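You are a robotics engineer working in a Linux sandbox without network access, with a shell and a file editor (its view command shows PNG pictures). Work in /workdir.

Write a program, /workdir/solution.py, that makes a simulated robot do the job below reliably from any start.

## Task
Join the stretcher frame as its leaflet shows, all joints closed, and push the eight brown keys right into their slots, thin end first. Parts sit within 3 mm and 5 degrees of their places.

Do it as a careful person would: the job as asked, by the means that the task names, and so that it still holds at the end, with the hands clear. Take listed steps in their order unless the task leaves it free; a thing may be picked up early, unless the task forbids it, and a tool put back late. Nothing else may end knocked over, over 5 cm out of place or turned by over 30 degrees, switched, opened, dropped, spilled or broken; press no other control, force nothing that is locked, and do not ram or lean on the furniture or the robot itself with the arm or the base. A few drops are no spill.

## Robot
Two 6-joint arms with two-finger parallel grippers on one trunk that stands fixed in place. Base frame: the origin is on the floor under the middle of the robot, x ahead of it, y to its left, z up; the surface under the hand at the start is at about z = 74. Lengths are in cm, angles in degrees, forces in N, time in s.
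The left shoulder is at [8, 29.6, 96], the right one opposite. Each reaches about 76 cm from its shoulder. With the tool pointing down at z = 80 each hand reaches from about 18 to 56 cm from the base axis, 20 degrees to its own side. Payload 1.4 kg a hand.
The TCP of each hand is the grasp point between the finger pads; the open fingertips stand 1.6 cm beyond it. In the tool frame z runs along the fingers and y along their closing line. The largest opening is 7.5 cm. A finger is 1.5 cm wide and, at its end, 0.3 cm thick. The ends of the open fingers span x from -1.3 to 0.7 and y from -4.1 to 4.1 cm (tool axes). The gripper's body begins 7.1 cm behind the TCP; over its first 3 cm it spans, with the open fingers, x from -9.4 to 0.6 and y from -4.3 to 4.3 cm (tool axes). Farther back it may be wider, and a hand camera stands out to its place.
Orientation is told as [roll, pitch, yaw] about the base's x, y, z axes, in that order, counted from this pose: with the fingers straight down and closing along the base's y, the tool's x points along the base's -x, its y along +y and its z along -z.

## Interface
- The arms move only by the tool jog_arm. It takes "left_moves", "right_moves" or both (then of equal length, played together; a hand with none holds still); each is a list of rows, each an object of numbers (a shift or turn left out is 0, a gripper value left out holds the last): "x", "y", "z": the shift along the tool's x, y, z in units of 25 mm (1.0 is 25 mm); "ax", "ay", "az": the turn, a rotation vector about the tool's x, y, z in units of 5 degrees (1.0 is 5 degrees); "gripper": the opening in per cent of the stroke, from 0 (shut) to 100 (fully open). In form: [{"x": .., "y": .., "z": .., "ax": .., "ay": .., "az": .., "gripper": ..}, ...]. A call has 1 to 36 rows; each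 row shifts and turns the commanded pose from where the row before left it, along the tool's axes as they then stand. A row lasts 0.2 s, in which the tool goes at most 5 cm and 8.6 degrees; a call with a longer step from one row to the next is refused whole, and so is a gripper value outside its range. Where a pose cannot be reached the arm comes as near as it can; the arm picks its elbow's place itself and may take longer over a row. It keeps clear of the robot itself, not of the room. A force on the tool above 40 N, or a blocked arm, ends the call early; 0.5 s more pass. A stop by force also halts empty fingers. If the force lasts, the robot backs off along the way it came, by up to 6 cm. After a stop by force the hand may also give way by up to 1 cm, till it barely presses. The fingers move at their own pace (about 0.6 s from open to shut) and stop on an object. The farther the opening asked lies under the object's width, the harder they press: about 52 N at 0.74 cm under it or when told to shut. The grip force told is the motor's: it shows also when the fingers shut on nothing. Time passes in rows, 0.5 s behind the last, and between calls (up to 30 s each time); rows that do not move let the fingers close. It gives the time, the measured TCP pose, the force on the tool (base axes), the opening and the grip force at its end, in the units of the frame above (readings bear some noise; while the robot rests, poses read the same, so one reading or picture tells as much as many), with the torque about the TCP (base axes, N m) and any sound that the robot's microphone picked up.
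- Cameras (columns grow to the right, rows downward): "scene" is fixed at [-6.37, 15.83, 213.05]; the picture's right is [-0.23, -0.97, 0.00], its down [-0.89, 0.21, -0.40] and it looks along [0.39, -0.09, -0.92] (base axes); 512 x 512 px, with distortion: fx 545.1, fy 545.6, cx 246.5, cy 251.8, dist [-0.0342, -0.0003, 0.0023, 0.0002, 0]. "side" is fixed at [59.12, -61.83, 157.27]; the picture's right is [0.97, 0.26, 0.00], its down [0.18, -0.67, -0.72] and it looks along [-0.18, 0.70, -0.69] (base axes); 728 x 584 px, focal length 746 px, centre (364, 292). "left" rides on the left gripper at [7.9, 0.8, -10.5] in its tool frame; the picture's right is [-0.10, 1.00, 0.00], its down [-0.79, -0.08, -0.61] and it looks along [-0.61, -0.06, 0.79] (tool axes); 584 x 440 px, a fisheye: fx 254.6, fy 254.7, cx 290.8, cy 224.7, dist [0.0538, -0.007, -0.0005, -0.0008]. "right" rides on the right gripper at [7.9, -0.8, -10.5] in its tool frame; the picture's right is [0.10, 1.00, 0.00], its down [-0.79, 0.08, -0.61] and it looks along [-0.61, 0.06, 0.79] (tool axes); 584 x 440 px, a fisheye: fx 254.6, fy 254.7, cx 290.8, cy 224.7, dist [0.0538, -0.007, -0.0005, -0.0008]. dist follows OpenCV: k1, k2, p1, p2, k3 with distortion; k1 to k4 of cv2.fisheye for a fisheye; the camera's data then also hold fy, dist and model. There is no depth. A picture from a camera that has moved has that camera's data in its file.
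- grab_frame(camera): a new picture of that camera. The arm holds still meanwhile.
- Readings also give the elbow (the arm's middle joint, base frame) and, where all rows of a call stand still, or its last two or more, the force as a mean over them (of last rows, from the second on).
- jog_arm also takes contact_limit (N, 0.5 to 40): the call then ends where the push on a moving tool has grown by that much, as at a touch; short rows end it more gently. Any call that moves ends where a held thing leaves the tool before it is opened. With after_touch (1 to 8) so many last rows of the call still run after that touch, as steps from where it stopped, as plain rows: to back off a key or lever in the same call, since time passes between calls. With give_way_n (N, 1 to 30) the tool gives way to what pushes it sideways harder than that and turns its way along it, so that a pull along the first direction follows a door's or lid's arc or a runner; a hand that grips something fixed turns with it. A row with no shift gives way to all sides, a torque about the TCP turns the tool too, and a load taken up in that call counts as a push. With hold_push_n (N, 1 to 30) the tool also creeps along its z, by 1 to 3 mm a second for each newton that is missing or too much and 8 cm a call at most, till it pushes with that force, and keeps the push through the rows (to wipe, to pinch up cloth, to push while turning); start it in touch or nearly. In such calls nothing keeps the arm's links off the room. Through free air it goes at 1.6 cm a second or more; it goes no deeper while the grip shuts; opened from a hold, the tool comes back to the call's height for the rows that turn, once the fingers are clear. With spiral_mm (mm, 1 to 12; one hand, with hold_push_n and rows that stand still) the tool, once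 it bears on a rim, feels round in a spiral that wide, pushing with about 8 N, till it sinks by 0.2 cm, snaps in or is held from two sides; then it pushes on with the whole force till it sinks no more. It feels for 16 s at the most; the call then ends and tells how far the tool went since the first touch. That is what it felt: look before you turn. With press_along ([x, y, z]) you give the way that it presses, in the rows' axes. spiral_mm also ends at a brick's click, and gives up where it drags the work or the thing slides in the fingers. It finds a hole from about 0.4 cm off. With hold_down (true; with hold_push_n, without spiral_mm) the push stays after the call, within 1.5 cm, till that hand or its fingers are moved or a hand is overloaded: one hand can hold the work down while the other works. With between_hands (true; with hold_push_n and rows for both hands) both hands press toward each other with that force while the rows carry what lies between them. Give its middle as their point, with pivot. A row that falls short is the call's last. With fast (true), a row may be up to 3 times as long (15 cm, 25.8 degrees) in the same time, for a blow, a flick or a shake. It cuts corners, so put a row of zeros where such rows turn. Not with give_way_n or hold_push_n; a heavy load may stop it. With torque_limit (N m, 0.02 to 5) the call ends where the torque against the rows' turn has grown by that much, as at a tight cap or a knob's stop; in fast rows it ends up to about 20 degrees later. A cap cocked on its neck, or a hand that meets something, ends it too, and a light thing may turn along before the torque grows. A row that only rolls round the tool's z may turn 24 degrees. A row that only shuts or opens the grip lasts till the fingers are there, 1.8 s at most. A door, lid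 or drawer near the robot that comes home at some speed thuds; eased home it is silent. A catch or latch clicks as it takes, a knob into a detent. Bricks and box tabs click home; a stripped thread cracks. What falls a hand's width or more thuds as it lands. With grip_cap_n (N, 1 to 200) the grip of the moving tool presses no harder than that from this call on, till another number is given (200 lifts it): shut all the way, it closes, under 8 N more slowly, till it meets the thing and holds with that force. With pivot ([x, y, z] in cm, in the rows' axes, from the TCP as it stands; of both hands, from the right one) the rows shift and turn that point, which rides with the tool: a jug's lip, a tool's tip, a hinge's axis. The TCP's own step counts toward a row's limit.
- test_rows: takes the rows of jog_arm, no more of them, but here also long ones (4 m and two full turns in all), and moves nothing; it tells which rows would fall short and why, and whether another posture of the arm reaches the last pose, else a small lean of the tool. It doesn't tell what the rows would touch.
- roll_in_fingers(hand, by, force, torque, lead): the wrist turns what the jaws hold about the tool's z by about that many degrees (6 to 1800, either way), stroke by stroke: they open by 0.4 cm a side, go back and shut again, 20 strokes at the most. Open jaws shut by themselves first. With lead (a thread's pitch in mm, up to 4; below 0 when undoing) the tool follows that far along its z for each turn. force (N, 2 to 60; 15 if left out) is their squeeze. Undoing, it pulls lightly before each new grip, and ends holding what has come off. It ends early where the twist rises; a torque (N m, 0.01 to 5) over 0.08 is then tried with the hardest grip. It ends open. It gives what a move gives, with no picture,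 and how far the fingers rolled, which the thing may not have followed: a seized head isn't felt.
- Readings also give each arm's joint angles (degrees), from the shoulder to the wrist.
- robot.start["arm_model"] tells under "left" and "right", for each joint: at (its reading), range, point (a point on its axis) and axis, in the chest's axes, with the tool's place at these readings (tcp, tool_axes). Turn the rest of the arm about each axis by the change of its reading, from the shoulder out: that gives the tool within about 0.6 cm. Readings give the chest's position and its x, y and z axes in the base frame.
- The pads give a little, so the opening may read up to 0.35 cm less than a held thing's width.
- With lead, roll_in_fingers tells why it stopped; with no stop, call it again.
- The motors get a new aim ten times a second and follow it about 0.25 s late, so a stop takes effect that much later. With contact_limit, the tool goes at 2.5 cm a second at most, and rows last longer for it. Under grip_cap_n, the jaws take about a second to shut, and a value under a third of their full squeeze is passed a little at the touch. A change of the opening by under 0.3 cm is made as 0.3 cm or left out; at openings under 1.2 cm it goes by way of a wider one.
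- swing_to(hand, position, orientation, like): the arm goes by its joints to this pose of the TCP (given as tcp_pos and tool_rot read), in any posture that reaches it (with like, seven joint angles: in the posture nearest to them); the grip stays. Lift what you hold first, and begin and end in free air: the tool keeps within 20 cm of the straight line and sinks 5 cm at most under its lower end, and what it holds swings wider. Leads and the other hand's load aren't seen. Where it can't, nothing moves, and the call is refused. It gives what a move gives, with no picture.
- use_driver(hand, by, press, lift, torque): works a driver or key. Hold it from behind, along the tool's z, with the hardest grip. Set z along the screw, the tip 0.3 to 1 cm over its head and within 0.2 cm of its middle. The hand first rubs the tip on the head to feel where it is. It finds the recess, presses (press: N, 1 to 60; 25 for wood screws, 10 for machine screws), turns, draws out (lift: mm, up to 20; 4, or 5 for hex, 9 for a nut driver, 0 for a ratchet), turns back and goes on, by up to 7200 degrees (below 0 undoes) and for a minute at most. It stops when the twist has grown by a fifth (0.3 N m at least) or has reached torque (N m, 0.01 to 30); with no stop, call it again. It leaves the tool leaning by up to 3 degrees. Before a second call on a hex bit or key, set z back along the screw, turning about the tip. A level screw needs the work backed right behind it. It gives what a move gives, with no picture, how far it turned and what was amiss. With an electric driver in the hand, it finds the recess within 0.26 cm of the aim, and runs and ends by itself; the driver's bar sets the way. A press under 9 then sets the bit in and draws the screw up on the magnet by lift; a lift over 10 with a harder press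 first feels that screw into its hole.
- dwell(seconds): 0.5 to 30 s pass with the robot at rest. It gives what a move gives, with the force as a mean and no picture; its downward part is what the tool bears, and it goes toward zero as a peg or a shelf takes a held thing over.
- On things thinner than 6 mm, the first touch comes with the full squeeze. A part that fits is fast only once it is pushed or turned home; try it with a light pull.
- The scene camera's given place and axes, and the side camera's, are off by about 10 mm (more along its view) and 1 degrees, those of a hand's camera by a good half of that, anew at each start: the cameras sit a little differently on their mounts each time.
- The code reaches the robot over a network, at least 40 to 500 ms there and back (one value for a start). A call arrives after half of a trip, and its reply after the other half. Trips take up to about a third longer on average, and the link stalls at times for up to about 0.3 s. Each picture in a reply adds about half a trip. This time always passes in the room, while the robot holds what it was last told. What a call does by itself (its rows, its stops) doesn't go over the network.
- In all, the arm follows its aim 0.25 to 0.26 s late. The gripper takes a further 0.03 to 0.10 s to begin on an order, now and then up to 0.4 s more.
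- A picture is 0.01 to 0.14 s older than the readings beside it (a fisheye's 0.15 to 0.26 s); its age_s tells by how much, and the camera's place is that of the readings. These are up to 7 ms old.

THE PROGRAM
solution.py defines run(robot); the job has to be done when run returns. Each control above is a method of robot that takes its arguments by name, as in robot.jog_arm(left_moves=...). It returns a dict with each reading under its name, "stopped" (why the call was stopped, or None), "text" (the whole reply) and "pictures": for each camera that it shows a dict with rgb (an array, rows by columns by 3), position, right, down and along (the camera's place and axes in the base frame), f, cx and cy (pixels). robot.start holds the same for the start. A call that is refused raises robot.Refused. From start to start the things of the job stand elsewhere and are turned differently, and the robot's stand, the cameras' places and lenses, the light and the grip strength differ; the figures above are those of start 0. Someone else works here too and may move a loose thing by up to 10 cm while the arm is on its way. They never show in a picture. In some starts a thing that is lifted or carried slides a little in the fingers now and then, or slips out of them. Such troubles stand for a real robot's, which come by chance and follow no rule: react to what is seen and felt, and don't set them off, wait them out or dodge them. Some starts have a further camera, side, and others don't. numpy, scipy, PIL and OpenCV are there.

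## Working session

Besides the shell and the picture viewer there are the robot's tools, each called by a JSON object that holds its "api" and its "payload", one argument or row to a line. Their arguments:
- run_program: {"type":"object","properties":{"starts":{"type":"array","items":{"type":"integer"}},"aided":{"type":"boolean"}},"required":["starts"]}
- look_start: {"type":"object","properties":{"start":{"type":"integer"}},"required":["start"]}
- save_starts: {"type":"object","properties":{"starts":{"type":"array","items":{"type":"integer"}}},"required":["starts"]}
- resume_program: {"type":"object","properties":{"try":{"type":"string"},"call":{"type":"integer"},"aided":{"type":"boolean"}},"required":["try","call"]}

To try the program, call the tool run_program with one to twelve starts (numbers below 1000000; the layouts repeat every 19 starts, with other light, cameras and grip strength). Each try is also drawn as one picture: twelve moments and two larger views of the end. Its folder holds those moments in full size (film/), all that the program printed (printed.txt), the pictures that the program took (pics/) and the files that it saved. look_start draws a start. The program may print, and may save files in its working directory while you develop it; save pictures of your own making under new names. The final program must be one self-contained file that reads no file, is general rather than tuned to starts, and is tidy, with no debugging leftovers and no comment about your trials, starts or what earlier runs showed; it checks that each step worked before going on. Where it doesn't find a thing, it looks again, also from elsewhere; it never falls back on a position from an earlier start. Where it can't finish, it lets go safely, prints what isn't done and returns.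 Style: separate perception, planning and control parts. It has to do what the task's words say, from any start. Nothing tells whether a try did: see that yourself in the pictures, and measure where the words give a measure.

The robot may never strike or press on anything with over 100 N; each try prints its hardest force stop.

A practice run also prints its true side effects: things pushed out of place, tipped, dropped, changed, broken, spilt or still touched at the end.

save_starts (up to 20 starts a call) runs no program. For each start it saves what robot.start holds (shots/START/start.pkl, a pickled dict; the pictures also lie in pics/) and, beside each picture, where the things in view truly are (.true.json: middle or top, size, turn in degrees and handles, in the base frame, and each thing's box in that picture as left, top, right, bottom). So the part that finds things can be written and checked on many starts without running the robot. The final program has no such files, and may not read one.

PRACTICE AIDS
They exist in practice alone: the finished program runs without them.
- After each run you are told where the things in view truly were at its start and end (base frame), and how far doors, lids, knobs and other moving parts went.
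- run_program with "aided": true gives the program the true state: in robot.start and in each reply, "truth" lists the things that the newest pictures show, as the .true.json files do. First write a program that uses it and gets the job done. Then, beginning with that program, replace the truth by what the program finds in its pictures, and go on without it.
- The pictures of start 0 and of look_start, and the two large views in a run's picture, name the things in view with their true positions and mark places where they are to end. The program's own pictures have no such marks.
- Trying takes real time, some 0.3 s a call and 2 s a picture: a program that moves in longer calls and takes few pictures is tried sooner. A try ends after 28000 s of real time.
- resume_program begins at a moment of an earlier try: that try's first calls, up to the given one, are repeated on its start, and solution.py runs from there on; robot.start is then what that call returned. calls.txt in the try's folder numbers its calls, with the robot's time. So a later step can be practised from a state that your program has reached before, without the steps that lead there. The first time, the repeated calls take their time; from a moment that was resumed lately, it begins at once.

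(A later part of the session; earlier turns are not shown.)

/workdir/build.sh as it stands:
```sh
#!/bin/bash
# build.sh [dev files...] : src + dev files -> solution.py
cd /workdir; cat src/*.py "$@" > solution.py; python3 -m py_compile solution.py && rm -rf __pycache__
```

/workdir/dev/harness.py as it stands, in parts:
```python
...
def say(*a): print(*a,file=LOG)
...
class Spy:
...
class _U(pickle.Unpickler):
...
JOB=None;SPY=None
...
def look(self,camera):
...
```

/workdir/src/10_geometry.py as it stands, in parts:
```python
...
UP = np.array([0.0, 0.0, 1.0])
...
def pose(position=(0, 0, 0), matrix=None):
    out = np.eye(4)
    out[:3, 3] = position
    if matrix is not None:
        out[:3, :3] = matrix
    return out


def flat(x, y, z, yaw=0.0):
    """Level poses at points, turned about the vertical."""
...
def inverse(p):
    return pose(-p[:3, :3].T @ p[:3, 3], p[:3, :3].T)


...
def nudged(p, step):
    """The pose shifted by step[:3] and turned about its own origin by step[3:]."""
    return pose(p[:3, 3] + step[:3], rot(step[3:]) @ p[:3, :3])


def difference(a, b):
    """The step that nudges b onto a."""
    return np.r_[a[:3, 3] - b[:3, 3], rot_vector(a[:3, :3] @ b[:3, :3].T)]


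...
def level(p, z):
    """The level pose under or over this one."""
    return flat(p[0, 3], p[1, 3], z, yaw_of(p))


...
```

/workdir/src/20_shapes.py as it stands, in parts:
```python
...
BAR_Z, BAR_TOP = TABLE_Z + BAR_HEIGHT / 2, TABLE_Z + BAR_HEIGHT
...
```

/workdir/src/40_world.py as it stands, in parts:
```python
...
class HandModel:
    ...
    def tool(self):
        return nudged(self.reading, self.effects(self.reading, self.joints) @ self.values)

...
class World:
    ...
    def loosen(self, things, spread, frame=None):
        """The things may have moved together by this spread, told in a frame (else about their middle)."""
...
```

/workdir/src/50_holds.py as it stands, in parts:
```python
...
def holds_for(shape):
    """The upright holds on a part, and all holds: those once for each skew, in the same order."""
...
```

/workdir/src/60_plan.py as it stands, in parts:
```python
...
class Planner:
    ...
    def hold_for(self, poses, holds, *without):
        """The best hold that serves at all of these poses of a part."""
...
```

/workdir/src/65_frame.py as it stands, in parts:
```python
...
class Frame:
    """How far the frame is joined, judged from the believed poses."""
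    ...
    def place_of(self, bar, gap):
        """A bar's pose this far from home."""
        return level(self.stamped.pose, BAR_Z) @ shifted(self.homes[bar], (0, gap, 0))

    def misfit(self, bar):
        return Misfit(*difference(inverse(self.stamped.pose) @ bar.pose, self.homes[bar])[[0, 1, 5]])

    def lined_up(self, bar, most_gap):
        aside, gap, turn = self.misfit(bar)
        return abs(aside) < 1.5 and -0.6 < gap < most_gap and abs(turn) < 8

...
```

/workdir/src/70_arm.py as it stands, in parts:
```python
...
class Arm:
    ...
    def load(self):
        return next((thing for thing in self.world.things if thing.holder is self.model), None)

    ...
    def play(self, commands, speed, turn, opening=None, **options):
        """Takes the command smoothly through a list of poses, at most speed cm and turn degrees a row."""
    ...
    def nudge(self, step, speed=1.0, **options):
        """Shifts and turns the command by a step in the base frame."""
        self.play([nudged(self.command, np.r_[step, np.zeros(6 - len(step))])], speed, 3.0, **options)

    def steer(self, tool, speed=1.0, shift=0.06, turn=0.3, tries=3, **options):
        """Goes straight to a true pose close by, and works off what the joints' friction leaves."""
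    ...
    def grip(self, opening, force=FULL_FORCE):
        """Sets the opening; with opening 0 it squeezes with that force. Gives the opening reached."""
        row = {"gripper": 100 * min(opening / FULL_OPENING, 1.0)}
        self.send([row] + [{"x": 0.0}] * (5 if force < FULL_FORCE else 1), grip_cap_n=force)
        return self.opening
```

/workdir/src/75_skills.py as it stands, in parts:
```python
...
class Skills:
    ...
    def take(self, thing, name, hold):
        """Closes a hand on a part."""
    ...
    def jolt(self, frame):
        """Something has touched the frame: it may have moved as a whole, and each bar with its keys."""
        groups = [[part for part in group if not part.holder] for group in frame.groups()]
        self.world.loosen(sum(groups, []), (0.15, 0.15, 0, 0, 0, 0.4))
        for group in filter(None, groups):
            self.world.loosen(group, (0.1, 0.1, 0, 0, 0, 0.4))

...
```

```bash
cd /workdir && grep "held s\|held b\|STEP\|SETBACK\|EVENT" runs/022_start3/log.txt | cut -c1-190 | sed -n 10,75p
```

```text
STEP 20 t=61.4 S1(52.4,15.3,92)f4.8 L2(23.5,6.4,-92)f4.2 s3(32.1,40.0,159)f2.0 b4(52.8,40.7,-2)f0.0 s5(37.1,14.3,-6)f2.0
STEP 36 t=91.0 S1(52.4,15.3,92)f7.8 L2(21.1,18.1,-90)f4.2 s3(32.1,40.1,159)f2.0 b4(52.7,40.7,-2)f0.0 s5(37.1,14.3,-6)f5.2
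      held s5 [37.04 14.24 76.42|-0.3 0.5 -6.3] grip [0.11 -0.00 0.44|179.8 -0.6 -179.7] T[39.3, 13.3, 76.5] 83.0
      held s5 [38.06 48.57 77.21|-0.2 -0.2 0.3] grip [0.11 -0.01 0.46|179.7 -0.8 -179.6] T[40.7, 47.5, 77.1] 90.0
STEP 52 t=115.6 S1(52.4,15.3,92)f8.0 L2(21.1,18.1,-90)f4.2 s3(32.1,40.0,159)f2.4 b4(52.7,40.7,-2)f0.0 s5(37.8,48.6,0)f5.2
STEP 68 t=137.7 S1(43.5,18.0,90)f8.0 L2(21.1,18.1,-90)f8.0 s3(32.2,40.0,159)f2.4 b4(52.8,40.7,-2)f0.0 s5(37.9,48.6,-0)f5.2
      held s3 [32.12 39.92 76.48|0.3 -0.5 159.1] grip [0.01 -0.01 0.39|-179.9 0.4 0.2] T[34.5, 39.1, 76.5] -111.0
      held s3 [32.26 36.41 77.05|0.4 0.1 179.9] grip [-0.00 -0.02 0.38|-179.8 0.1 0.2] T[34.6, 35.6, 77.1] -91.0 misfit [-0.07  2.84 -0.09]
STEP 84 t=160.7 s3[-0.13  2.73 -0.37] L2[-0.03  5.56 -0.13] keys 
      held s3 [32.41 36.27 75.70|0.0 -0.4 179.2] grip [-0.03 -0.01 0.30|-179.9 0.3 -0.2] T[34.8, 35.4, 75.7] -91.0 misfit [-0.2   2.68 -0.73]
      held s3 [32.54 36.50 75.73|0.1 0.0 180.0] grip [-0.04 -0.01 0.31|-179.9 0.3 -0.2] T[34.9, 35.6, 75.8] -91.0 misfit [-0.01  2.51 -0.07]
      held s3 [32.54 36.49 75.73|0.2 -0.0 179.9] grip [-0.04 -0.02 0.32|-179.8 0.4 -0.1] T[34.9, 35.6, 75.8] -91.0 misfit [-0.    2.51 -0.11]
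      held s3 [34.04 36.54 75.73|0.1 0.0 -179.9] grip [-0.04 -0.02 0.32|-179.7 0.6 -0.1] T[36.4, 35.7, 75.8] -90.0 misfit [-0.29  2.28  1.9 ]
SETBACK 102 a tenon does not go in ['join', 'slide', 'g', 'slide']
STEP 105 t=182.1 s3[-0.3   3.37  2.24] L2[-0.83  6.24  1.81] keys 
      held s3 [33.04 36.59 75.69|-0.0 -0.4 -179.8] grip [0.08 -0.00 0.37|180.0 0.1 0.1] T[35.4, 35.7, 75.7] -90.0 misfit [-0.29  3.38  2.23]
      held s3 [33.79 36.85 75.70|0.1 -0.3 178.1] grip [0.08 -0.01 0.38|-179.9 0.2 0.2] T[36.2, 36.0, 75.7] -92.0 misfit [0.   2.64 0.11]
      held s3 [33.92 36.88 75.75|0.1 -0.1 178.0] grip [0.08 -0.01 0.39|-179.9 0.2 0.2] T[36.3, 36.0, 75.8] -92.0 misfit [0.08 2.54 0.1 ]
      held s3 [35.35 36.71 75.79|-0.0 0.1 177.7] grip [0.08 -0.01 0.39|-179.9 0.2 0.2] T[37.7, 35.8, 75.8] -93.0 misfit [-0.36  2.15  1.25]
SETBACK 124 a tenon does not go in ['join', 'slide', 'g', 'slide']
STEP 127 t=204.4 s3[-0.6   3.19  1.2 ] keys 
      held s3 [34.40 36.49 75.69|-0.1 -0.4 177.3] grip [0.12 0.00 0.31|180.0 0.3 0.0] T[36.8, 35.6, 75.7] -93.0 misfit [-0.69  3.17  1.  ]
      held s3 [35.01 37.17 75.73|0.2 -0.1 176.5] grip [0.12 -0.00 0.33|-180.0 0.4 0.0] T[37.4, 36.3, 75.8] -94.0 misfit [0.04 2.62 0.2 ]
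      held s3 [35.11 37.20 75.75|-0.1 0.1 176.1] grip [0.13 -0.00 0.33|-180.0 0.5 -0.0] T[37.5, 36.3, 75.8] -94.0 misfit [ 0.05  2.52 -0.19]
      held s3 [36.58 37.11 75.75|-0.0 0.1 176.1] grip [0.13 -0.00 0.34|-179.9 0.5 0.0] T[39.0, 36.2, 75.8] -94.0 misfit [-0.24  2.18  1.64]
SETBACK 149 a tenon does not go in ['join', 'slide', 'g', 'slide']
STEP 152 t=229.5 s3[-0.41  3.24  1.81] keys 
      held s3 [35.59 37.06 75.68|0.2 -0.3 176.4] grip [0.08 -0.01 0.52|-180.0 0.5 0.1] T[38.0, 36.2, 75.7] -94.0 misfit [-0.42  3.25  1.97]
      held s3 [36.20 37.33 75.68|0.1 -0.3 174.4] grip [0.09 -0.01 0.53|-179.9 0.6 0.1] T[38.6, 36.4, 75.7] -96.0 misfit [-0.08  2.69 -0.02]
      held s3 [36.55 37.41 75.74|-0.1 0.0 174.4] grip [0.08 -0.01 0.52|-179.9 0.8 0.1] T[38.9, 36.5, 75.8] -96.0 misfit [ 0.05  2.35 -0.13]
      held s3 [37.86 37.31 75.72|0.1 -0.2 174.4] grip [0.09 -0.01 0.53|-179.9 0.8 0.1] T[40.3, 36.4, 75.7] -96.0 misfit [-0.2   2.01  1.42]
SETBACK 174 a tenon does not go in ['join', 'slide', 'g', 'slide']
STEP 177 t=254.4 s3[-0.51  2.95  1.39] keys 
      held s3 [36.93 37.05 76.31|0.2 -0.5 174.0] grip [-0.03 -0.01 0.35|-179.8 0.2 0.3] T[39.3, 36.2, 76.3] -96.0
      held s3 [29.40 42.50 76.91|0.1 2.6 -179.8] grip [-0.02 -0.01 0.44|-179.8 -2.7 0.2] T[31.9, 41.7, 76.9] -90.0
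STEP 193 t=274.2 S1(46.0,18.0,83)f8.0 L2(21.1,18.1,-90)f7.1 s3(29.4,42.6,-180)f2.4 b4(52.8,40.6,-2)f0.0 s5(37.9,48.5,-0)f8.0
STEP 209 t=294.9 S1(43.6,17.9,90)f8.0 L2(21.1,18.1,-90)f8.0 s3(29.4,42.6,-180)f4.4 b4(52.8,40.6,-2)f0.0 s5(37.9,48.5,-0)f8.0
      held s3 [29.35 42.55 76.37|0.2 -0.7 -179.7] grip [0.30 -0.01 0.44|-179.9 0.6 0.1] T[31.8, 41.7, 76.4] -90.0
      held s3 [32.31 36.38 79.45|0.3 0.2 179.9] grip [0.30 -0.01 0.44|-179.8 0.7 0.0] T[34.7, 35.5, 79.5] -91.0 misfit [ 0.09  2.8  -0.25]
STEP 226 t=318.6 s3[-0.12  2.86  0.07] L2[ 0.18  5.6  -0.32] keys 
      held s3 [32.22 36.19 75.68|0.3 -0.4 -179.9] grip [0.21 -0.01 0.40|-179.8 0.4 0.1] T[34.6, 35.3, 75.7] -90.0 misfit [-0.12  2.86 -0.05]
      held s3 [32.57 36.24 75.73|0.3 -0.1 180.0] grip [0.21 -0.02 0.41|-179.7 0.6 0.1] T[35.0, 35.4, 75.8] -90.0 misfit [-0.06  2.49 -0.2 ]
      held s3 [32.55 36.27 75.71|0.2 -0.3 -179.8] grip [0.21 -0.02 0.41|-179.7 0.8 0.1] T[34.9, 35.4, 75.7] -90.0 misfit [-0.04  2.52  0.01]
      held s3 [33.88 36.43 75.74|-0.4 -0.0 -179.7] grip [0.21 -0.02 0.41|-179.7 0.8 0.1] T[36.3, 35.6, 75.8] -90.0 misfit [-0.13  2.12  1.52]
SETBACK 246 a tenon does not go in ['join', 'slide', 'g', 'slide']
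STEP 249 t=340.5 s3[-0.28  3.02  1.8 ] L2[-0.45  6.09  1.05] keys 
      held s3 [33.02 36.38 75.70|0.3 -0.6 -179.5] grip [0.10 -0.01 0.51|-179.9 0.2 -0.1] T[35.4, 35.5, 75.7] -90.0 misfit [-0.27  3.01  1.75]
      held s3 [33.55 36.60 75.73|0.1 0.0 178.5] grip [0.10 -0.01 0.51|-179.9 0.3 -0.0] T[35.9, 35.7, 75.8] -92.0 misfit [-0.02  2.52 -0.19]
      held s3 [33.56 36.61 75.71|0.1 -0.1 178.5] grip [0.10 -0.02 0.52|-179.8 0.3 -0.0] T[35.9, 35.7, 75.7] -92.0 misfit [-0.05  2.49 -0.15]
      held s3 [34.97 36.69 75.72|-0.1 -0.2 178.6] grip [0.11 -0.02 0.52|-179.8 0.4 0.0] T[37.4, 35.8, 75.7] -92.0 misfit [-0.15  2.04  1.2 ]
SETBACK 270 a tenon does not go in ['join', 'slide', 'g', 'slide']
STEP 274 t=365.0 s3[-0.4   2.89  1.85] L2[-1.16  6.68  2.73] keys 
      held s3 [34.28 36.53 75.68|0.3 -0.3 178.9] grip [0.09 -0.01 0.54|-179.9 0.6 0.1] T[36.7, 35.7, 75.7] -92.0 misfit [-0.45  2.89  1.82]
      held s3 [34.69 36.91 75.68|-0.0 -0.3 176.9] grip [0.08 -0.02 0.54|-180.0 0.9 0.1] T[37.1, 36.0, 75.7] -94.0 misfit [-0.07  2.53 -0.17]
      held s3 [34.73 36.91 75.70|-0.1 -0.2 176.8] grip [0.09 -0.02 0.55|-180.0 1.0 0.1] T[37.1, 36.0, 75.7] -94.0 misfit [-0.06  2.47 -0.26]
      held s3 [35.98 37.09 75.73|-0.1 -0.1 176.9] grip [0.09 -0.01 0.55|-180.0 1.1 0.1] T[38.4, 36.2, 75.8] -94.0 misfit [0.   2.06 1.  ]
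SETBACK 295 a tenon does not go in ['join', 'slide', 'g', 'slide']
STEP 298 t=388.9 s3[-0.15  3.02  1.34] keys 
      held s3 [35.03 37.09 75.69|0.0 -0.4 177.2] grip [0.19 -0.01 0.32|-179.8 0.5 0.0] T[37.4, 36.2, 75.7] -93.0 misfit [-0.12  3.04  1.38]
      held s3 [35.40 37.17 75.72|0.0 -0.2 175.9] grip [0.19 -0.01 0.33|-179.8 0.5 0.0] T[37.8, 36.3, 75.7] -95.0 misfit [0.02 2.68 0.11]
      held s3 [35.58 37.19 75.76|0.1 -0.1 175.8] grip [0.19 -0.01 0.33|-179.7 0.7 0.1] T[38.0, 36.3, 75.8] -95.0 misfit [0.05 2.51 0.06]
      held s3 [37.08 36.94 75.78|0.1 0.0 175.2] grip [0.19 -0.01 0.32|-179.7 1.0 0.0] T[39.5, 36.0, 75.8] -95.0 misfit [-0.46  2.17  1.17]
SETBACK 320 a tenon does not go in ['join', 'slide', 'g', 'slide']
STEP 323 t=413.4 s3[-0.47  3.27  1.69] keys 
      held s3 [36.09 37.06 76.43|-0.0 -0.3 175.5] grip [-0.06 0.00 0.50|-180.0 0.2 0.2] T[38.5, 36.2, 76.4] -95.0
      held s3 [29.28 42.39 76.99|0.1 -0.5 -179.8] grip [-0.05 -0.00 0.52|-179.9 0.4 0.2] T[31.7, 41.5, 77.0] -90.0
```

```bash
cd /workdir && cat > dev/ex17.py <<'EOF'
def restore(robot,path):
    global JOB,SPY
    SPY=Spy(robot);u=_U(open(path,'rb'));u.robot=SPY;SPY.n,JOB=u.load();return JOB
def run(robot):
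    J=restore(robot,'/workdir/runs/022_start14/ck/0132.pkl');K=J.skills;W=J.world;F=J.frame=Frame(W);J.planner.joined=[F.stamped]
    bar=F.pieces[0] if F.lined_up(F.pieces[0],4) else F.pieces[1]
    g=J.planner.hold_for([bar.pose],holds_for(bar.shape)[0],bar)
    arm=K.take(bar,g.name,g.hold);arm.grip(0,3);arm.nudge(-.2*UP);J.eyes.look(arm.name)
    z0=arm.tool[2,3]
    def go(gap,aside):
        T=F.place_of(bar,gap)@flat(0,aside,0)
        D=T@inverse(level(bar.pose,BAR_Z));tool=D@arm.tool;tool[2,3]=z0
        arm.steer(tool,speed=.5,turn=.2,shift=.05);K.jolt(F);W.loosen([bar],(.04,.02,.04,.2,.4,.2),arm.tool);J.eyes.look(arm.name)
    for amp in (0,1.2):
        for aside in (0,.1,-.1,.2,-.2):
            say('TRIAL',amp,aside);go(2.55,aside)
            if abs(abs(F.misfit(bar).aside)-abs(aside))>.04: go(2.5,aside)
            d=-F.stamped.pose[:3,1];c=arm.command;n=8
            arm.play([nudged(c,np.r_[d*1.2*k/n,0,0,amp*(-1)**k*(k<n)]) for k in range(1,n+1)],.15,1.2)
            s0=F.stamped.pose;K.jolt(F);W.loosen([bar],(.04,.02,.04,.2,.4,.2),arm.tool);J.eyes.look(arm.name);say('RESULT',amp,aside,round(F.misfit(bar).gap,2),difference(F.stamped.pose,s0))
            arm.nudge(-d*1.5,.3);K.jolt(F);J.eyes.look(arm.name)
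EOF
./build.sh dev/harness.py dev/ex17.py
```

```text
(no output)
```

{"api": "resume_program", "payload": {
  "try": "022_start14",
  "call": 132,
  "aided": true
}}

```text
start 14: the program ran to its end; ended at 377 s after 114 calls; force stops 0; side effects: frame right is still touched; picture: runs/023_start14/film.png
truly, at the start (base frame, cm): stamped stretcher bar middle [62.6, 10.1, 75.7], turned -92.0 degrees; long stretcher bar middle [31.0, 9.9, 75.7], turned 92.0 degrees; short stretcher bar middle [47.4, -0.1, 75.7], turned 63.0 degrees; short stretcher bar middle [45.4, 30.0, 75.7], turned 121.0 degrees; cross brace middle [48.4, 19.1, 75.7], turned -100.0 degrees; canvas key middle [39.8, -18.7, 75.9], turned -174.0 degrees; canvas key middle [40.7, -26.7, 75.9], turned -174.0 degrees; canvas key middle [45.0, -18.2, 75.9], turned -174.0 degrees; canvas key middle [45.9, -26.1, 75.9], turned -174.0 degrees; canvas key middle [50.2, -17.6, 75.9], turned -174.0 degrees; canvas key middle [51.1, -25.5, 75.9], turned -174.0 degrees; canvas key middle [55.3, -17.0, 75.9], turned -174.0 degrees; canvas key middle [56.2, -24.9, 75.9], turned -174.0 degrees; key rest middle [48.1, -22.3, 74.8], turned -84.0 degrees; green small tube middle [49.4, -45.4, 75.4], turned -90.0 degrees; black small tube middle [54.6, -45.4, 75.4], turned -90.0 degrees
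truly, at the end (base frame, cm): stamped stretcher bar middle [53.8, 23.0, 75.7], turned -99.0 degrees; long stretcher bar middle [28.4, 23.1, 75.7], turned 90.0 degrees; short stretcher bar middle [47.4, -0.1, 75.7], turned 63.0 degrees; short stretcher bar middle [45.1, 42.9, 75.7], turned -98.0 degrees; cross brace middle [56.5, 17.1, 75.7], turned -3.0 degrees; canvas key middle [39.8, -18.7, 75.9], turned -174.0 degrees; canvas key middle [40.7, -26.7, 75.9], turned -174.0 degrees; canvas key middle [45.0, -18.2, 75.9], turned -174.0 degrees; canvas key middle [45.9, -26.1, 75.9], turned -174.0 degrees; canvas key middle [50.2, -17.6, 75.9], turned -174.0 degrees; canvas key middle [51.1, -25.5, 75.9], turned -174.0 degrees; canvas key middle [55.3, -17.0, 75.9], turned -174.0 degrees; canvas key middle [56.2, -24.9, 75.9], turned -174.0 degrees; dipper cup middle [42.0, 51.5, 75.7], turned 90.0 degrees; dipper cup middle [34.0, 51.5, 75.7], turned 90.0 degrees; top clamp middle [49.5, 59.5, 75.1], turned -90.0 degrees
```

```bash
cd /workdir; grep "held\|TRIAL\|RESULT" runs/023*/log.txt | sed 's/grip \[[^]]*\]//' | cut -c1-150
```

```text
      held s3 [39.16 42.44 75.68|-0.0 -0.4 179.7]  T[39.6, 41.6, 75.7] -90.0 misfit [ 0.02  2.88 -0.12]
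TRIAL 0 0
      held s3 [39.44 42.45 75.67|-0.1 -0.7 179.6]  T[39.8, 41.6, 75.7] -90.0 misfit [ 0.13  2.64 -0.11]
      held s3 [39.73 42.50 75.65|-0.1 -0.6 -180.0]  T[40.1, 41.6, 75.7] -90.0 misfit [0.19 2.3  0.16]
      held s3 [40.93 42.44 75.75|0.1 -0.5 -179.9]  T[41.3, 41.6, 75.7] -90.0 misfit [0.06 1.33 0.63]
RESULT 0 0 1.33 [ 0.11  0.01 -0.    0.   -0.01 -0.37]
      held s3 [40.43 42.34 75.68|0.3 -1.0 -179.7]  T[40.8, 41.5, 75.7] -90.0 misfit [-0.04  1.73  0.6 ]
TRIAL 0 0.1
      held s3 [39.42 42.26 75.80|0.3 -0.0 179.6]  T[39.8, 41.4, 75.8] -90.0 misfit [-0.09  2.78 -0.01]
      held s3 [40.49 42.50 75.88|0.3 0.2 179.6]  T[40.9, 41.7, 75.9] -90.0 misfit [0.04 2.36 0.94]
RESULT 0 0.1 2.36 [ 0.32 -0.08 -0.    0.   -0.   -0.97]
      held s3 [39.10 42.29 75.72|0.3 -0.2 179.8]  T[39.5, 41.4, 75.7] -90.0 misfit [-0.24  3.76  1.23]
TRIAL 0 -0.1
      held s3 [40.39 42.76 75.78|0.3 -0.5 178.5]  T[40.8, 41.9, 75.8] -91.0 misfit [ 0.23  2.44 -0.22]
      held s3 [40.27 42.62 75.78|0.3 -0.7 178.6]  T[40.6, 41.8, 75.7] -91.0 misfit [0.13 2.64 0.05]
      held s3 [41.36 42.62 75.98|0.3 -0.6 179.0]  T[41.7, 41.8, 76.0] -91.0 misfit [-0.09  2.34  1.59]
RESULT 0 -0.1 2.34 [ 0.39  0.02 -0.    0.   -0.   -1.2 ]
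      held s3 [39.94 42.44 75.75|0.4 -1.0 179.2]  T[40.3, 41.6, 75.7] -91.0 misfit [-0.39  3.81  1.92]
TRIAL 0 0.2
      held s3 [41.28 42.66 75.83|0.3 -0.8 177.3]  T[41.7, 41.8, 75.8] -93.0 misfit [-0.1   2.47 -0.02]
      held s3 [41.22 42.54 75.82|0.3 -1.0 177.2]  T[41.6, 41.7, 75.8] -93.0 misfit [-0.19  2.59 -0.02]
      held s3 [42.18 42.55 75.95|0.4 -1.1 177.3]  T[42.6, 41.7, 76.0] -93.0 misfit [-0.37  2.32  1.17]
RESULT 0 0.2 2.32 [ 0.37  0.02 -0.    0.   -0.   -1.03]
      held s3 [40.81 42.45 75.71|0.4 -1.0 177.6]  T[41.2, 41.5, 75.7] -92.0 misfit [-0.63  3.74  1.48]
TRIAL 0 -0.2
      held s3 [42.00 43.17 75.83|0.4 -0.9 175.9]  T[42.4, 42.3, 75.8] -94.0 misfit [ 0.19  2.63 -0.1 ]
      held s3 [42.99 43.30 75.87|0.5 -1.2 175.8]  T[43.3, 42.4, 75.9] -94.0 misfit [0.15 2.17 0.56]
RESULT 0 -0.2 2.17 [ 0.26  0.07 -0.    0.   -0.   -0.81]
      held s3 [41.90 43.16 75.71|0.4 -0.8 176.0]  T[42.3, 42.3, 75.7] -94.0 misfit [-0.11  3.29  0.86]
TRIAL 1.2 0
      held s3 [42.58 43.34 75.91|0.3 -0.7 175.4]  T[42.9, 42.5, 75.9] -94.0 misfit [0.15 2.62 0.24]
      held s3 [42.59 43.17 75.73|0.4 -0.8 175.1]  T[43.0, 42.3, 75.8] -95.0 misfit [-0.01  2.65 -0.  ]
      held s3 [43.78 43.11 75.98|0.5 -0.9 174.8]  T[44.1, 42.2, 76.0] -95.0 misfit [-0.25  2.31  0.96]
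RESULT 1.2 0 2.31 [ 0.43  0.   -0.   -0.   -0.   -1.3 ]
      held s3 [42.43 43.01 75.70|0.5 -0.8 175.0]  T[42.8, 42.1, 75.7] -95.0 misfit [-0.53  3.67  1.2 ]
TRIAL 1.2 0.1
      held s3 [43.60 43.40 75.79|0.5 -0.9 173.9]  T[44.0, 42.5, 75.8] -96.0 misfit [0.03 2.56 0.15]
      held s3 [43.55 43.25 75.72|0.5 -0.8 173.7]  T[43.9, 42.4, 75.7] -96.0 misfit [-0.1   2.65  0.08]
      held s3 [44.60 43.22 75.98|0.6 -1.1 173.6]  T[44.9, 42.4, 76.0] -96.0 misfit [-0.28  2.3   0.94]
RESULT 1.2 0.1 2.3 [ 0.38  0.03 -0.   -0.   -0.   -1.01]
      held s3 [43.29 43.14 75.70|0.6 -1.0 173.7]  T[43.6, 42.2, 75.7] -96.0 misfit [-0.57  3.63  1.17]
TRIAL 1.2 -0.1
      held s3 [44.43 43.79 75.87|0.8 -1.0 172.6]  T[44.8, 42.9, 75.9] -97.0 misfit [0.27 2.56 0.05]
      held s3 [44.43 43.80 75.84|0.8 -1.1 172.7]  T[44.8, 42.9, 75.8] -97.0 misfit [0.25 2.56 0.07]
      held s3 [45.37 43.62 75.82|0.8 -1.3 172.2]  T[45.7, 42.8, 75.8] -98.0 misfit [0.08 1.95 0.19]
RESULT 1.2 -0.1 1.95 [ 0.15 -0.01 -0.    0.   -0.   -0.62]
      held s3 [44.38 43.61 75.68|0.6 -0.8 172.4]  T[44.8, 42.7, 75.7] -98.0 misfit [-0.11  2.85  0.21]
TRIAL 1.2 0.2
      held s3 [44.61 43.66 75.91|0.6 -1.0 172.3]  T[45.0, 42.8, 75.9] -98.0 misfit [-0.04  2.68  0.24]
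      held s3 [44.97 43.46 75.74|0.6 -0.7 172.1]  T[45.3, 42.6, 75.7] -98.0 misfit [-0.12  2.43  0.24]
      held s3 [45.95 43.41 75.83|0.2 -1.4 172.2]  T[46.3, 42.6, 75.8] -98.0 misfit [-0.05  1.72  0.72]
RESULT 1.2 0.2 1.72 [ 0.13 -0.07 -0.   -0.   -0.   -0.39]
      held s3 [44.78 43.52 75.67|0.3 -1.2 172.2]  T[45.2, 42.6, 75.7] -98.0 misfit [-0.13  2.77  0.6 ]
TRIAL 1.2 -0.2
      held s3 [45.07 43.85 75.94|0.2 -0.9 171.4]  T[45.5, 42.9, 76.0] -99.0 misfit [ 0.23  2.54 -0.24]
      held s3 [46.00 43.96 75.97|0.4 -1.4 171.5]  T[46.3, 43.1, 76.0] -98.0 misfit [0.35 2.31 0.85]
RESULT 1.2 -0.2 2.31 [ 0.34 -0.12 -0.    0.   -0.   -1.01]
      held s3 [44.75 43.87 75.71|0.3 -1.1 171.6]  T[45.1, 42.9, 75.7] -98.0 misfit [0.   3.55 0.98]
```

```bash
cd /workdir && wc -l src/*.py dev/harness.py && cat src/10_geometry.py src/70_arm.py
```

```text
   141 src/10_geometry.py
    61 src/15_kinematics.py
   132 src/20_shapes.py
   290 src/30_edges.py
   132 src/35_search.py
   328 src/40_world.py
   176 src/45_eyes.py
   154 src/50_holds.py
   148 src/55_space.py
   220 src/60_plan.py
    54 src/65_frame.py
   104 src/70_arm.py
   273 src/75_skills.py
   222 src/80_job.py
   104 dev/harness.py
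  2539 total
"""Join a stretcher frame and key its corners with two arms.

Lengths are in cm, angles in degrees, forces in N. Poses are 4 x 4 matrices in the base frame.
The file has five parts: geometry, perception, planning, control and the job itself.
"""
import functools
import itertools
from collections import Counter, namedtuple

import cv2
import numpy as np
from scipy.ndimage import maximum_filter1d
from scipy.spatial.transform import Rotation

HANDS = ("left", "right")


class Setback(Exception):
    """A step did not go as meant; the job looks again and plans anew."""


class GiveUp(Exception):
    """The job can't be finished."""


# ======================================================================================
# Geometry
# ======================================================================================

TABLE_Z = 74.0
UP = np.array([0.0, 0.0, 1.0])
TOOL_DOWN = np.diag([-1.0, 1.0, -1.0])


def rot(vector):
    """Rotation matrix of a rotation vector in degrees."""
    return cv2.Rodrigues(np.radians(np.asarray(vector, float)))[0]


def rot_vector(matrix):
    return Rotation.from_matrix(matrix).as_rotvec(degrees=True)


def pose(position=(0, 0, 0), matrix=None):
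    out = np.eye(4)
    out[:3, 3] = position
    if matrix is not None:
        out[:3, :3] = matrix
    return out


def flat(x, y, z, yaw=0.0):
    """Level poses at points, turned about the vertical."""
    x, y, z, yaw = np.broadcast_arrays(x, y, z, np.radians(yaw))
    out = np.tile(np.eye(4), x.shape + (1, 1))
    out[..., 0, 0] = out[..., 1, 1] = np.cos(yaw)
    out[..., 1, 0], out[..., 0, 1] = np.sin(yaw), -np.sin(yaw)
    out[..., :3, 3] = np.stack([x, y, z], -1)
    return out


def inverse(p):
    return pose(-p[:3, :3].T @ p[:3, 3], p[:3, :3].T)


def apply(poses, points):
    """The points as each of the poses places them."""
    moved = np.asarray(points, float) @ np.swapaxes(poses[..., :3, :3], -1, -2)
    return moved + (poses[..., :3, 3] if np.ndim(points) == 1 else poses[..., None, :3, 3])


def shifted(poses, offset):
    out = np.array(poses)
    out[..., :3, 3] += offset
    return out


def nudged(p, step):
    """The pose shifted by step[:3] and turned about its own origin by step[3:]."""
    return pose(p[:3, 3] + step[:3], rot(step[3:]) @ p[:3, :3])


def difference(a, b):
    """The step that nudges b onto a."""
    return np.r_[a[:3, 3] - b[:3, 3], rot_vector(a[:3, :3] @ b[:3, :3].T)]


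def yaw_of(p):
    return np.degrees(np.arctan2(p[1, 0], p[0, 0]))


def level(p, z):
    """The level pose under or over this one."""
    return flat(p[0, 3], p[1, 3], z, yaw_of(p))


def wrap(angle, period=360.0):
    return (angle + period / 2) % period - period / 2


def unit(v):
    return v / (np.linalg.norm(v, axis=-1, keepdims=True) + 1e-12)


def norm(v):
    return float(np.linalg.norm(v))


def lattice(*axes):
    """All combinations of the values on the axes, as rows."""
    return np.stack(np.meshgrid(*axes, indexing="ij"), -1).reshape(-1, len(axes)).astype(float)


def spread_of(*deviations):
    return np.diag(np.square(deviations, dtype=float))


def lever(offset):
    """How a step of one frame moves a frame that is fixed to it at this offset."""
    out = np.eye(6)
    out[:3, 3:] = np.radians(np.cross(np.eye(3), offset).T)
    return out


def both(matrix):
    """A rotation acting on the shift and on the turn of a step."""
    return np.kron(np.eye(2), matrix)


def angle_about(axis, a, b):
    """The signed angles from a to b about an axis."""
    return np.degrees(np.arctan2(np.cross(a, b) @ axis, (a * b).sum(-1) - (a @ axis) * (b @ axis)))


def turned(vectors, axis, angles):
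    """Each vector turned about the axis by its own angle."""
    angles = np.radians(angles)[..., None]
    along = (vectors @ axis)[..., None] * axis
    return along + (vectors - along) * np.cos(angles) + np.cross(axis, vectors) * np.sin(angles)


# ======================================================================================
# Control: one arm
# ======================================================================================

FULL_OPENING, FULL_FORCE = 7.5, 200.0
LEAST_ELBOW = 33.0


class Arm:
    """Moves one tool to true poses; it keeps track of the pose that the motors are told to hold."""

    def __init__(self, robot, world, name):
        self.robot, self.world, self.name = robot, world, name
        self.model = world.hands[name]
        self.command = self.model.reading

    @property
    def tool(self):
        return self.model.tool

    @property
    def opening(self):
        return self.model.opening

    @property
    def load(self):
        return next((thing for thing in self.world.things if thing.holder is self.model), None)

    def send(self, rows, **options):
        """Plays rows; it is a setback if the arm stops early or falls short."""
        for first in range(0, len(rows), 36):
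            try:
                reply = self.robot.jog_arm(**{self.name + "_moves": rows[first:first + 36]}, **options)
            except self.robot.Refused as refusal:
                self.command = self.model.reading
                raise Setback(f"a move was refused: {refusal}") from refusal
            self.world.read(reply)
            stopped = reply["stopped"] or next((key for key in reply if "out of reach" in key), None)
            if stopped:
                self.command = self.model.reading
                raise Setback(stopped)

    def play(self, commands, speed, turn, opening=None, **options):
        """Takes the command smoothly through a list of poses, at most speed cm and turn degrees a row."""
        knots = [self.command] + commands
        elbows = self.model.kinematics.solve(np.array(knots))[:, 2]
        if elbows[1:].min() < min(LEAST_ELBOW, elbows[0] - 0.5):
            raise Setback("the arm would be stretched")
        steps = [difference(b, a) for a, b in zip(knots, knots[1:])]
        marks = np.cumsum([0] + [max(norm(s[:3]) / speed, norm(s[3:]) / turn, 1e-6) for s in steps])
        count = int(np.ceil(marks[-1] + min(marks[-1], 3.0)))
        pace = np.minimum(np.minimum(np.arange(1, count + 1), np.arange(count, 0, -1)), 4.0)
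        rows, last = [], self.command
        for mark in np.cumsum(pace) / pace.sum() * marks[-1]:
            k = min(np.searchsorted(marks, mark), len(steps)) - 1
            now = nudged(knots[k], steps[k] * (mark - marks[k]) / (marks[k + 1] - marks[k]))
            local = inverse(last) @ now
            values = np.r_[local[:3, 3] / 2.5, rot_vector(local[:3, :3]) / 5.0]
            rows.append(dict(zip(("x", "y", "z", "ax", "ay", "az"), map(float, values))))
            last = now
        if opening is not None:
            rows[0]["gripper"], options["grip_cap_n"] = 100 * min(opening / FULL_OPENING, 1.0), FULL_FORCE
        self.command = commands[-1]
        self.send(rows, **options)

    def move(self, *tools, speed=3.0, turn=7.0, **options):
        """Goes through true tool poses in free air, on straight lines."""
        lead = difference(self.command, self.model.reading)
        if norm(lead[:3]) > 0.6 or norm(lead[3:]) > 2.0:
            self.command = self.model.reading
        self.play([self.model.reading_for(tool) for tool in tools], speed, turn, **options)

    def nudge(self, step, speed=1.0, **options):
        """Shifts and turns the command by a step in the base frame."""
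        self.play([nudged(self.command, np.r_[step, np.zeros(6 - len(step))])], speed, 3.0, **options)

    def steer(self, tool, speed=1.0, shift=0.06, turn=0.3, tries=3, **options):
        """Goes straight to a true pose close by, and works off what the joints' friction leaves."""
        wanted = self.model.reading_for(tool)
        for share in [1.0] + [0.9] * (tries - 1):
            left = difference(wanted, self.model.reading)
            if norm(left[:3]) < shift and norm(left[3:]) < turn:
                break
            self.nudge(share * left, speed, **options)

    def relax(self):
        """Takes back most of the push with which the hand leans on something."""
        lead = difference(self.command, self.model.reading)[:3]
        if norm(lead) > 0.35:
            self.nudge(-lead * (1 - 0.25 / norm(lead)))

    def wiggle(self, step):
        """Shifts the command slowly while it swings a little up and down."""
        count = max(int(round(norm(step) / 0.16)), 2)
        swings = [0.18 * (-1) ** k for k in range(count - 1)] + [0.0]
        self.play([shifted(self.command, step * k / count + swing * UP) for k, swing in enumerate(swings, 1)], 0.15, 3.0)

    def grip(self, opening, force=FULL_FORCE):
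        """Sets the opening; with opening 0 it squeezes with that force. Gives the opening reached."""
        row = {"gripper": 100 * min(opening / FULL_OPENING, 1.0)}
        self.send([row] + [{"x": 0.0}] * (5 if force < FULL_FORCE else 1), grip_cap_n=force)
        return self.opening
```

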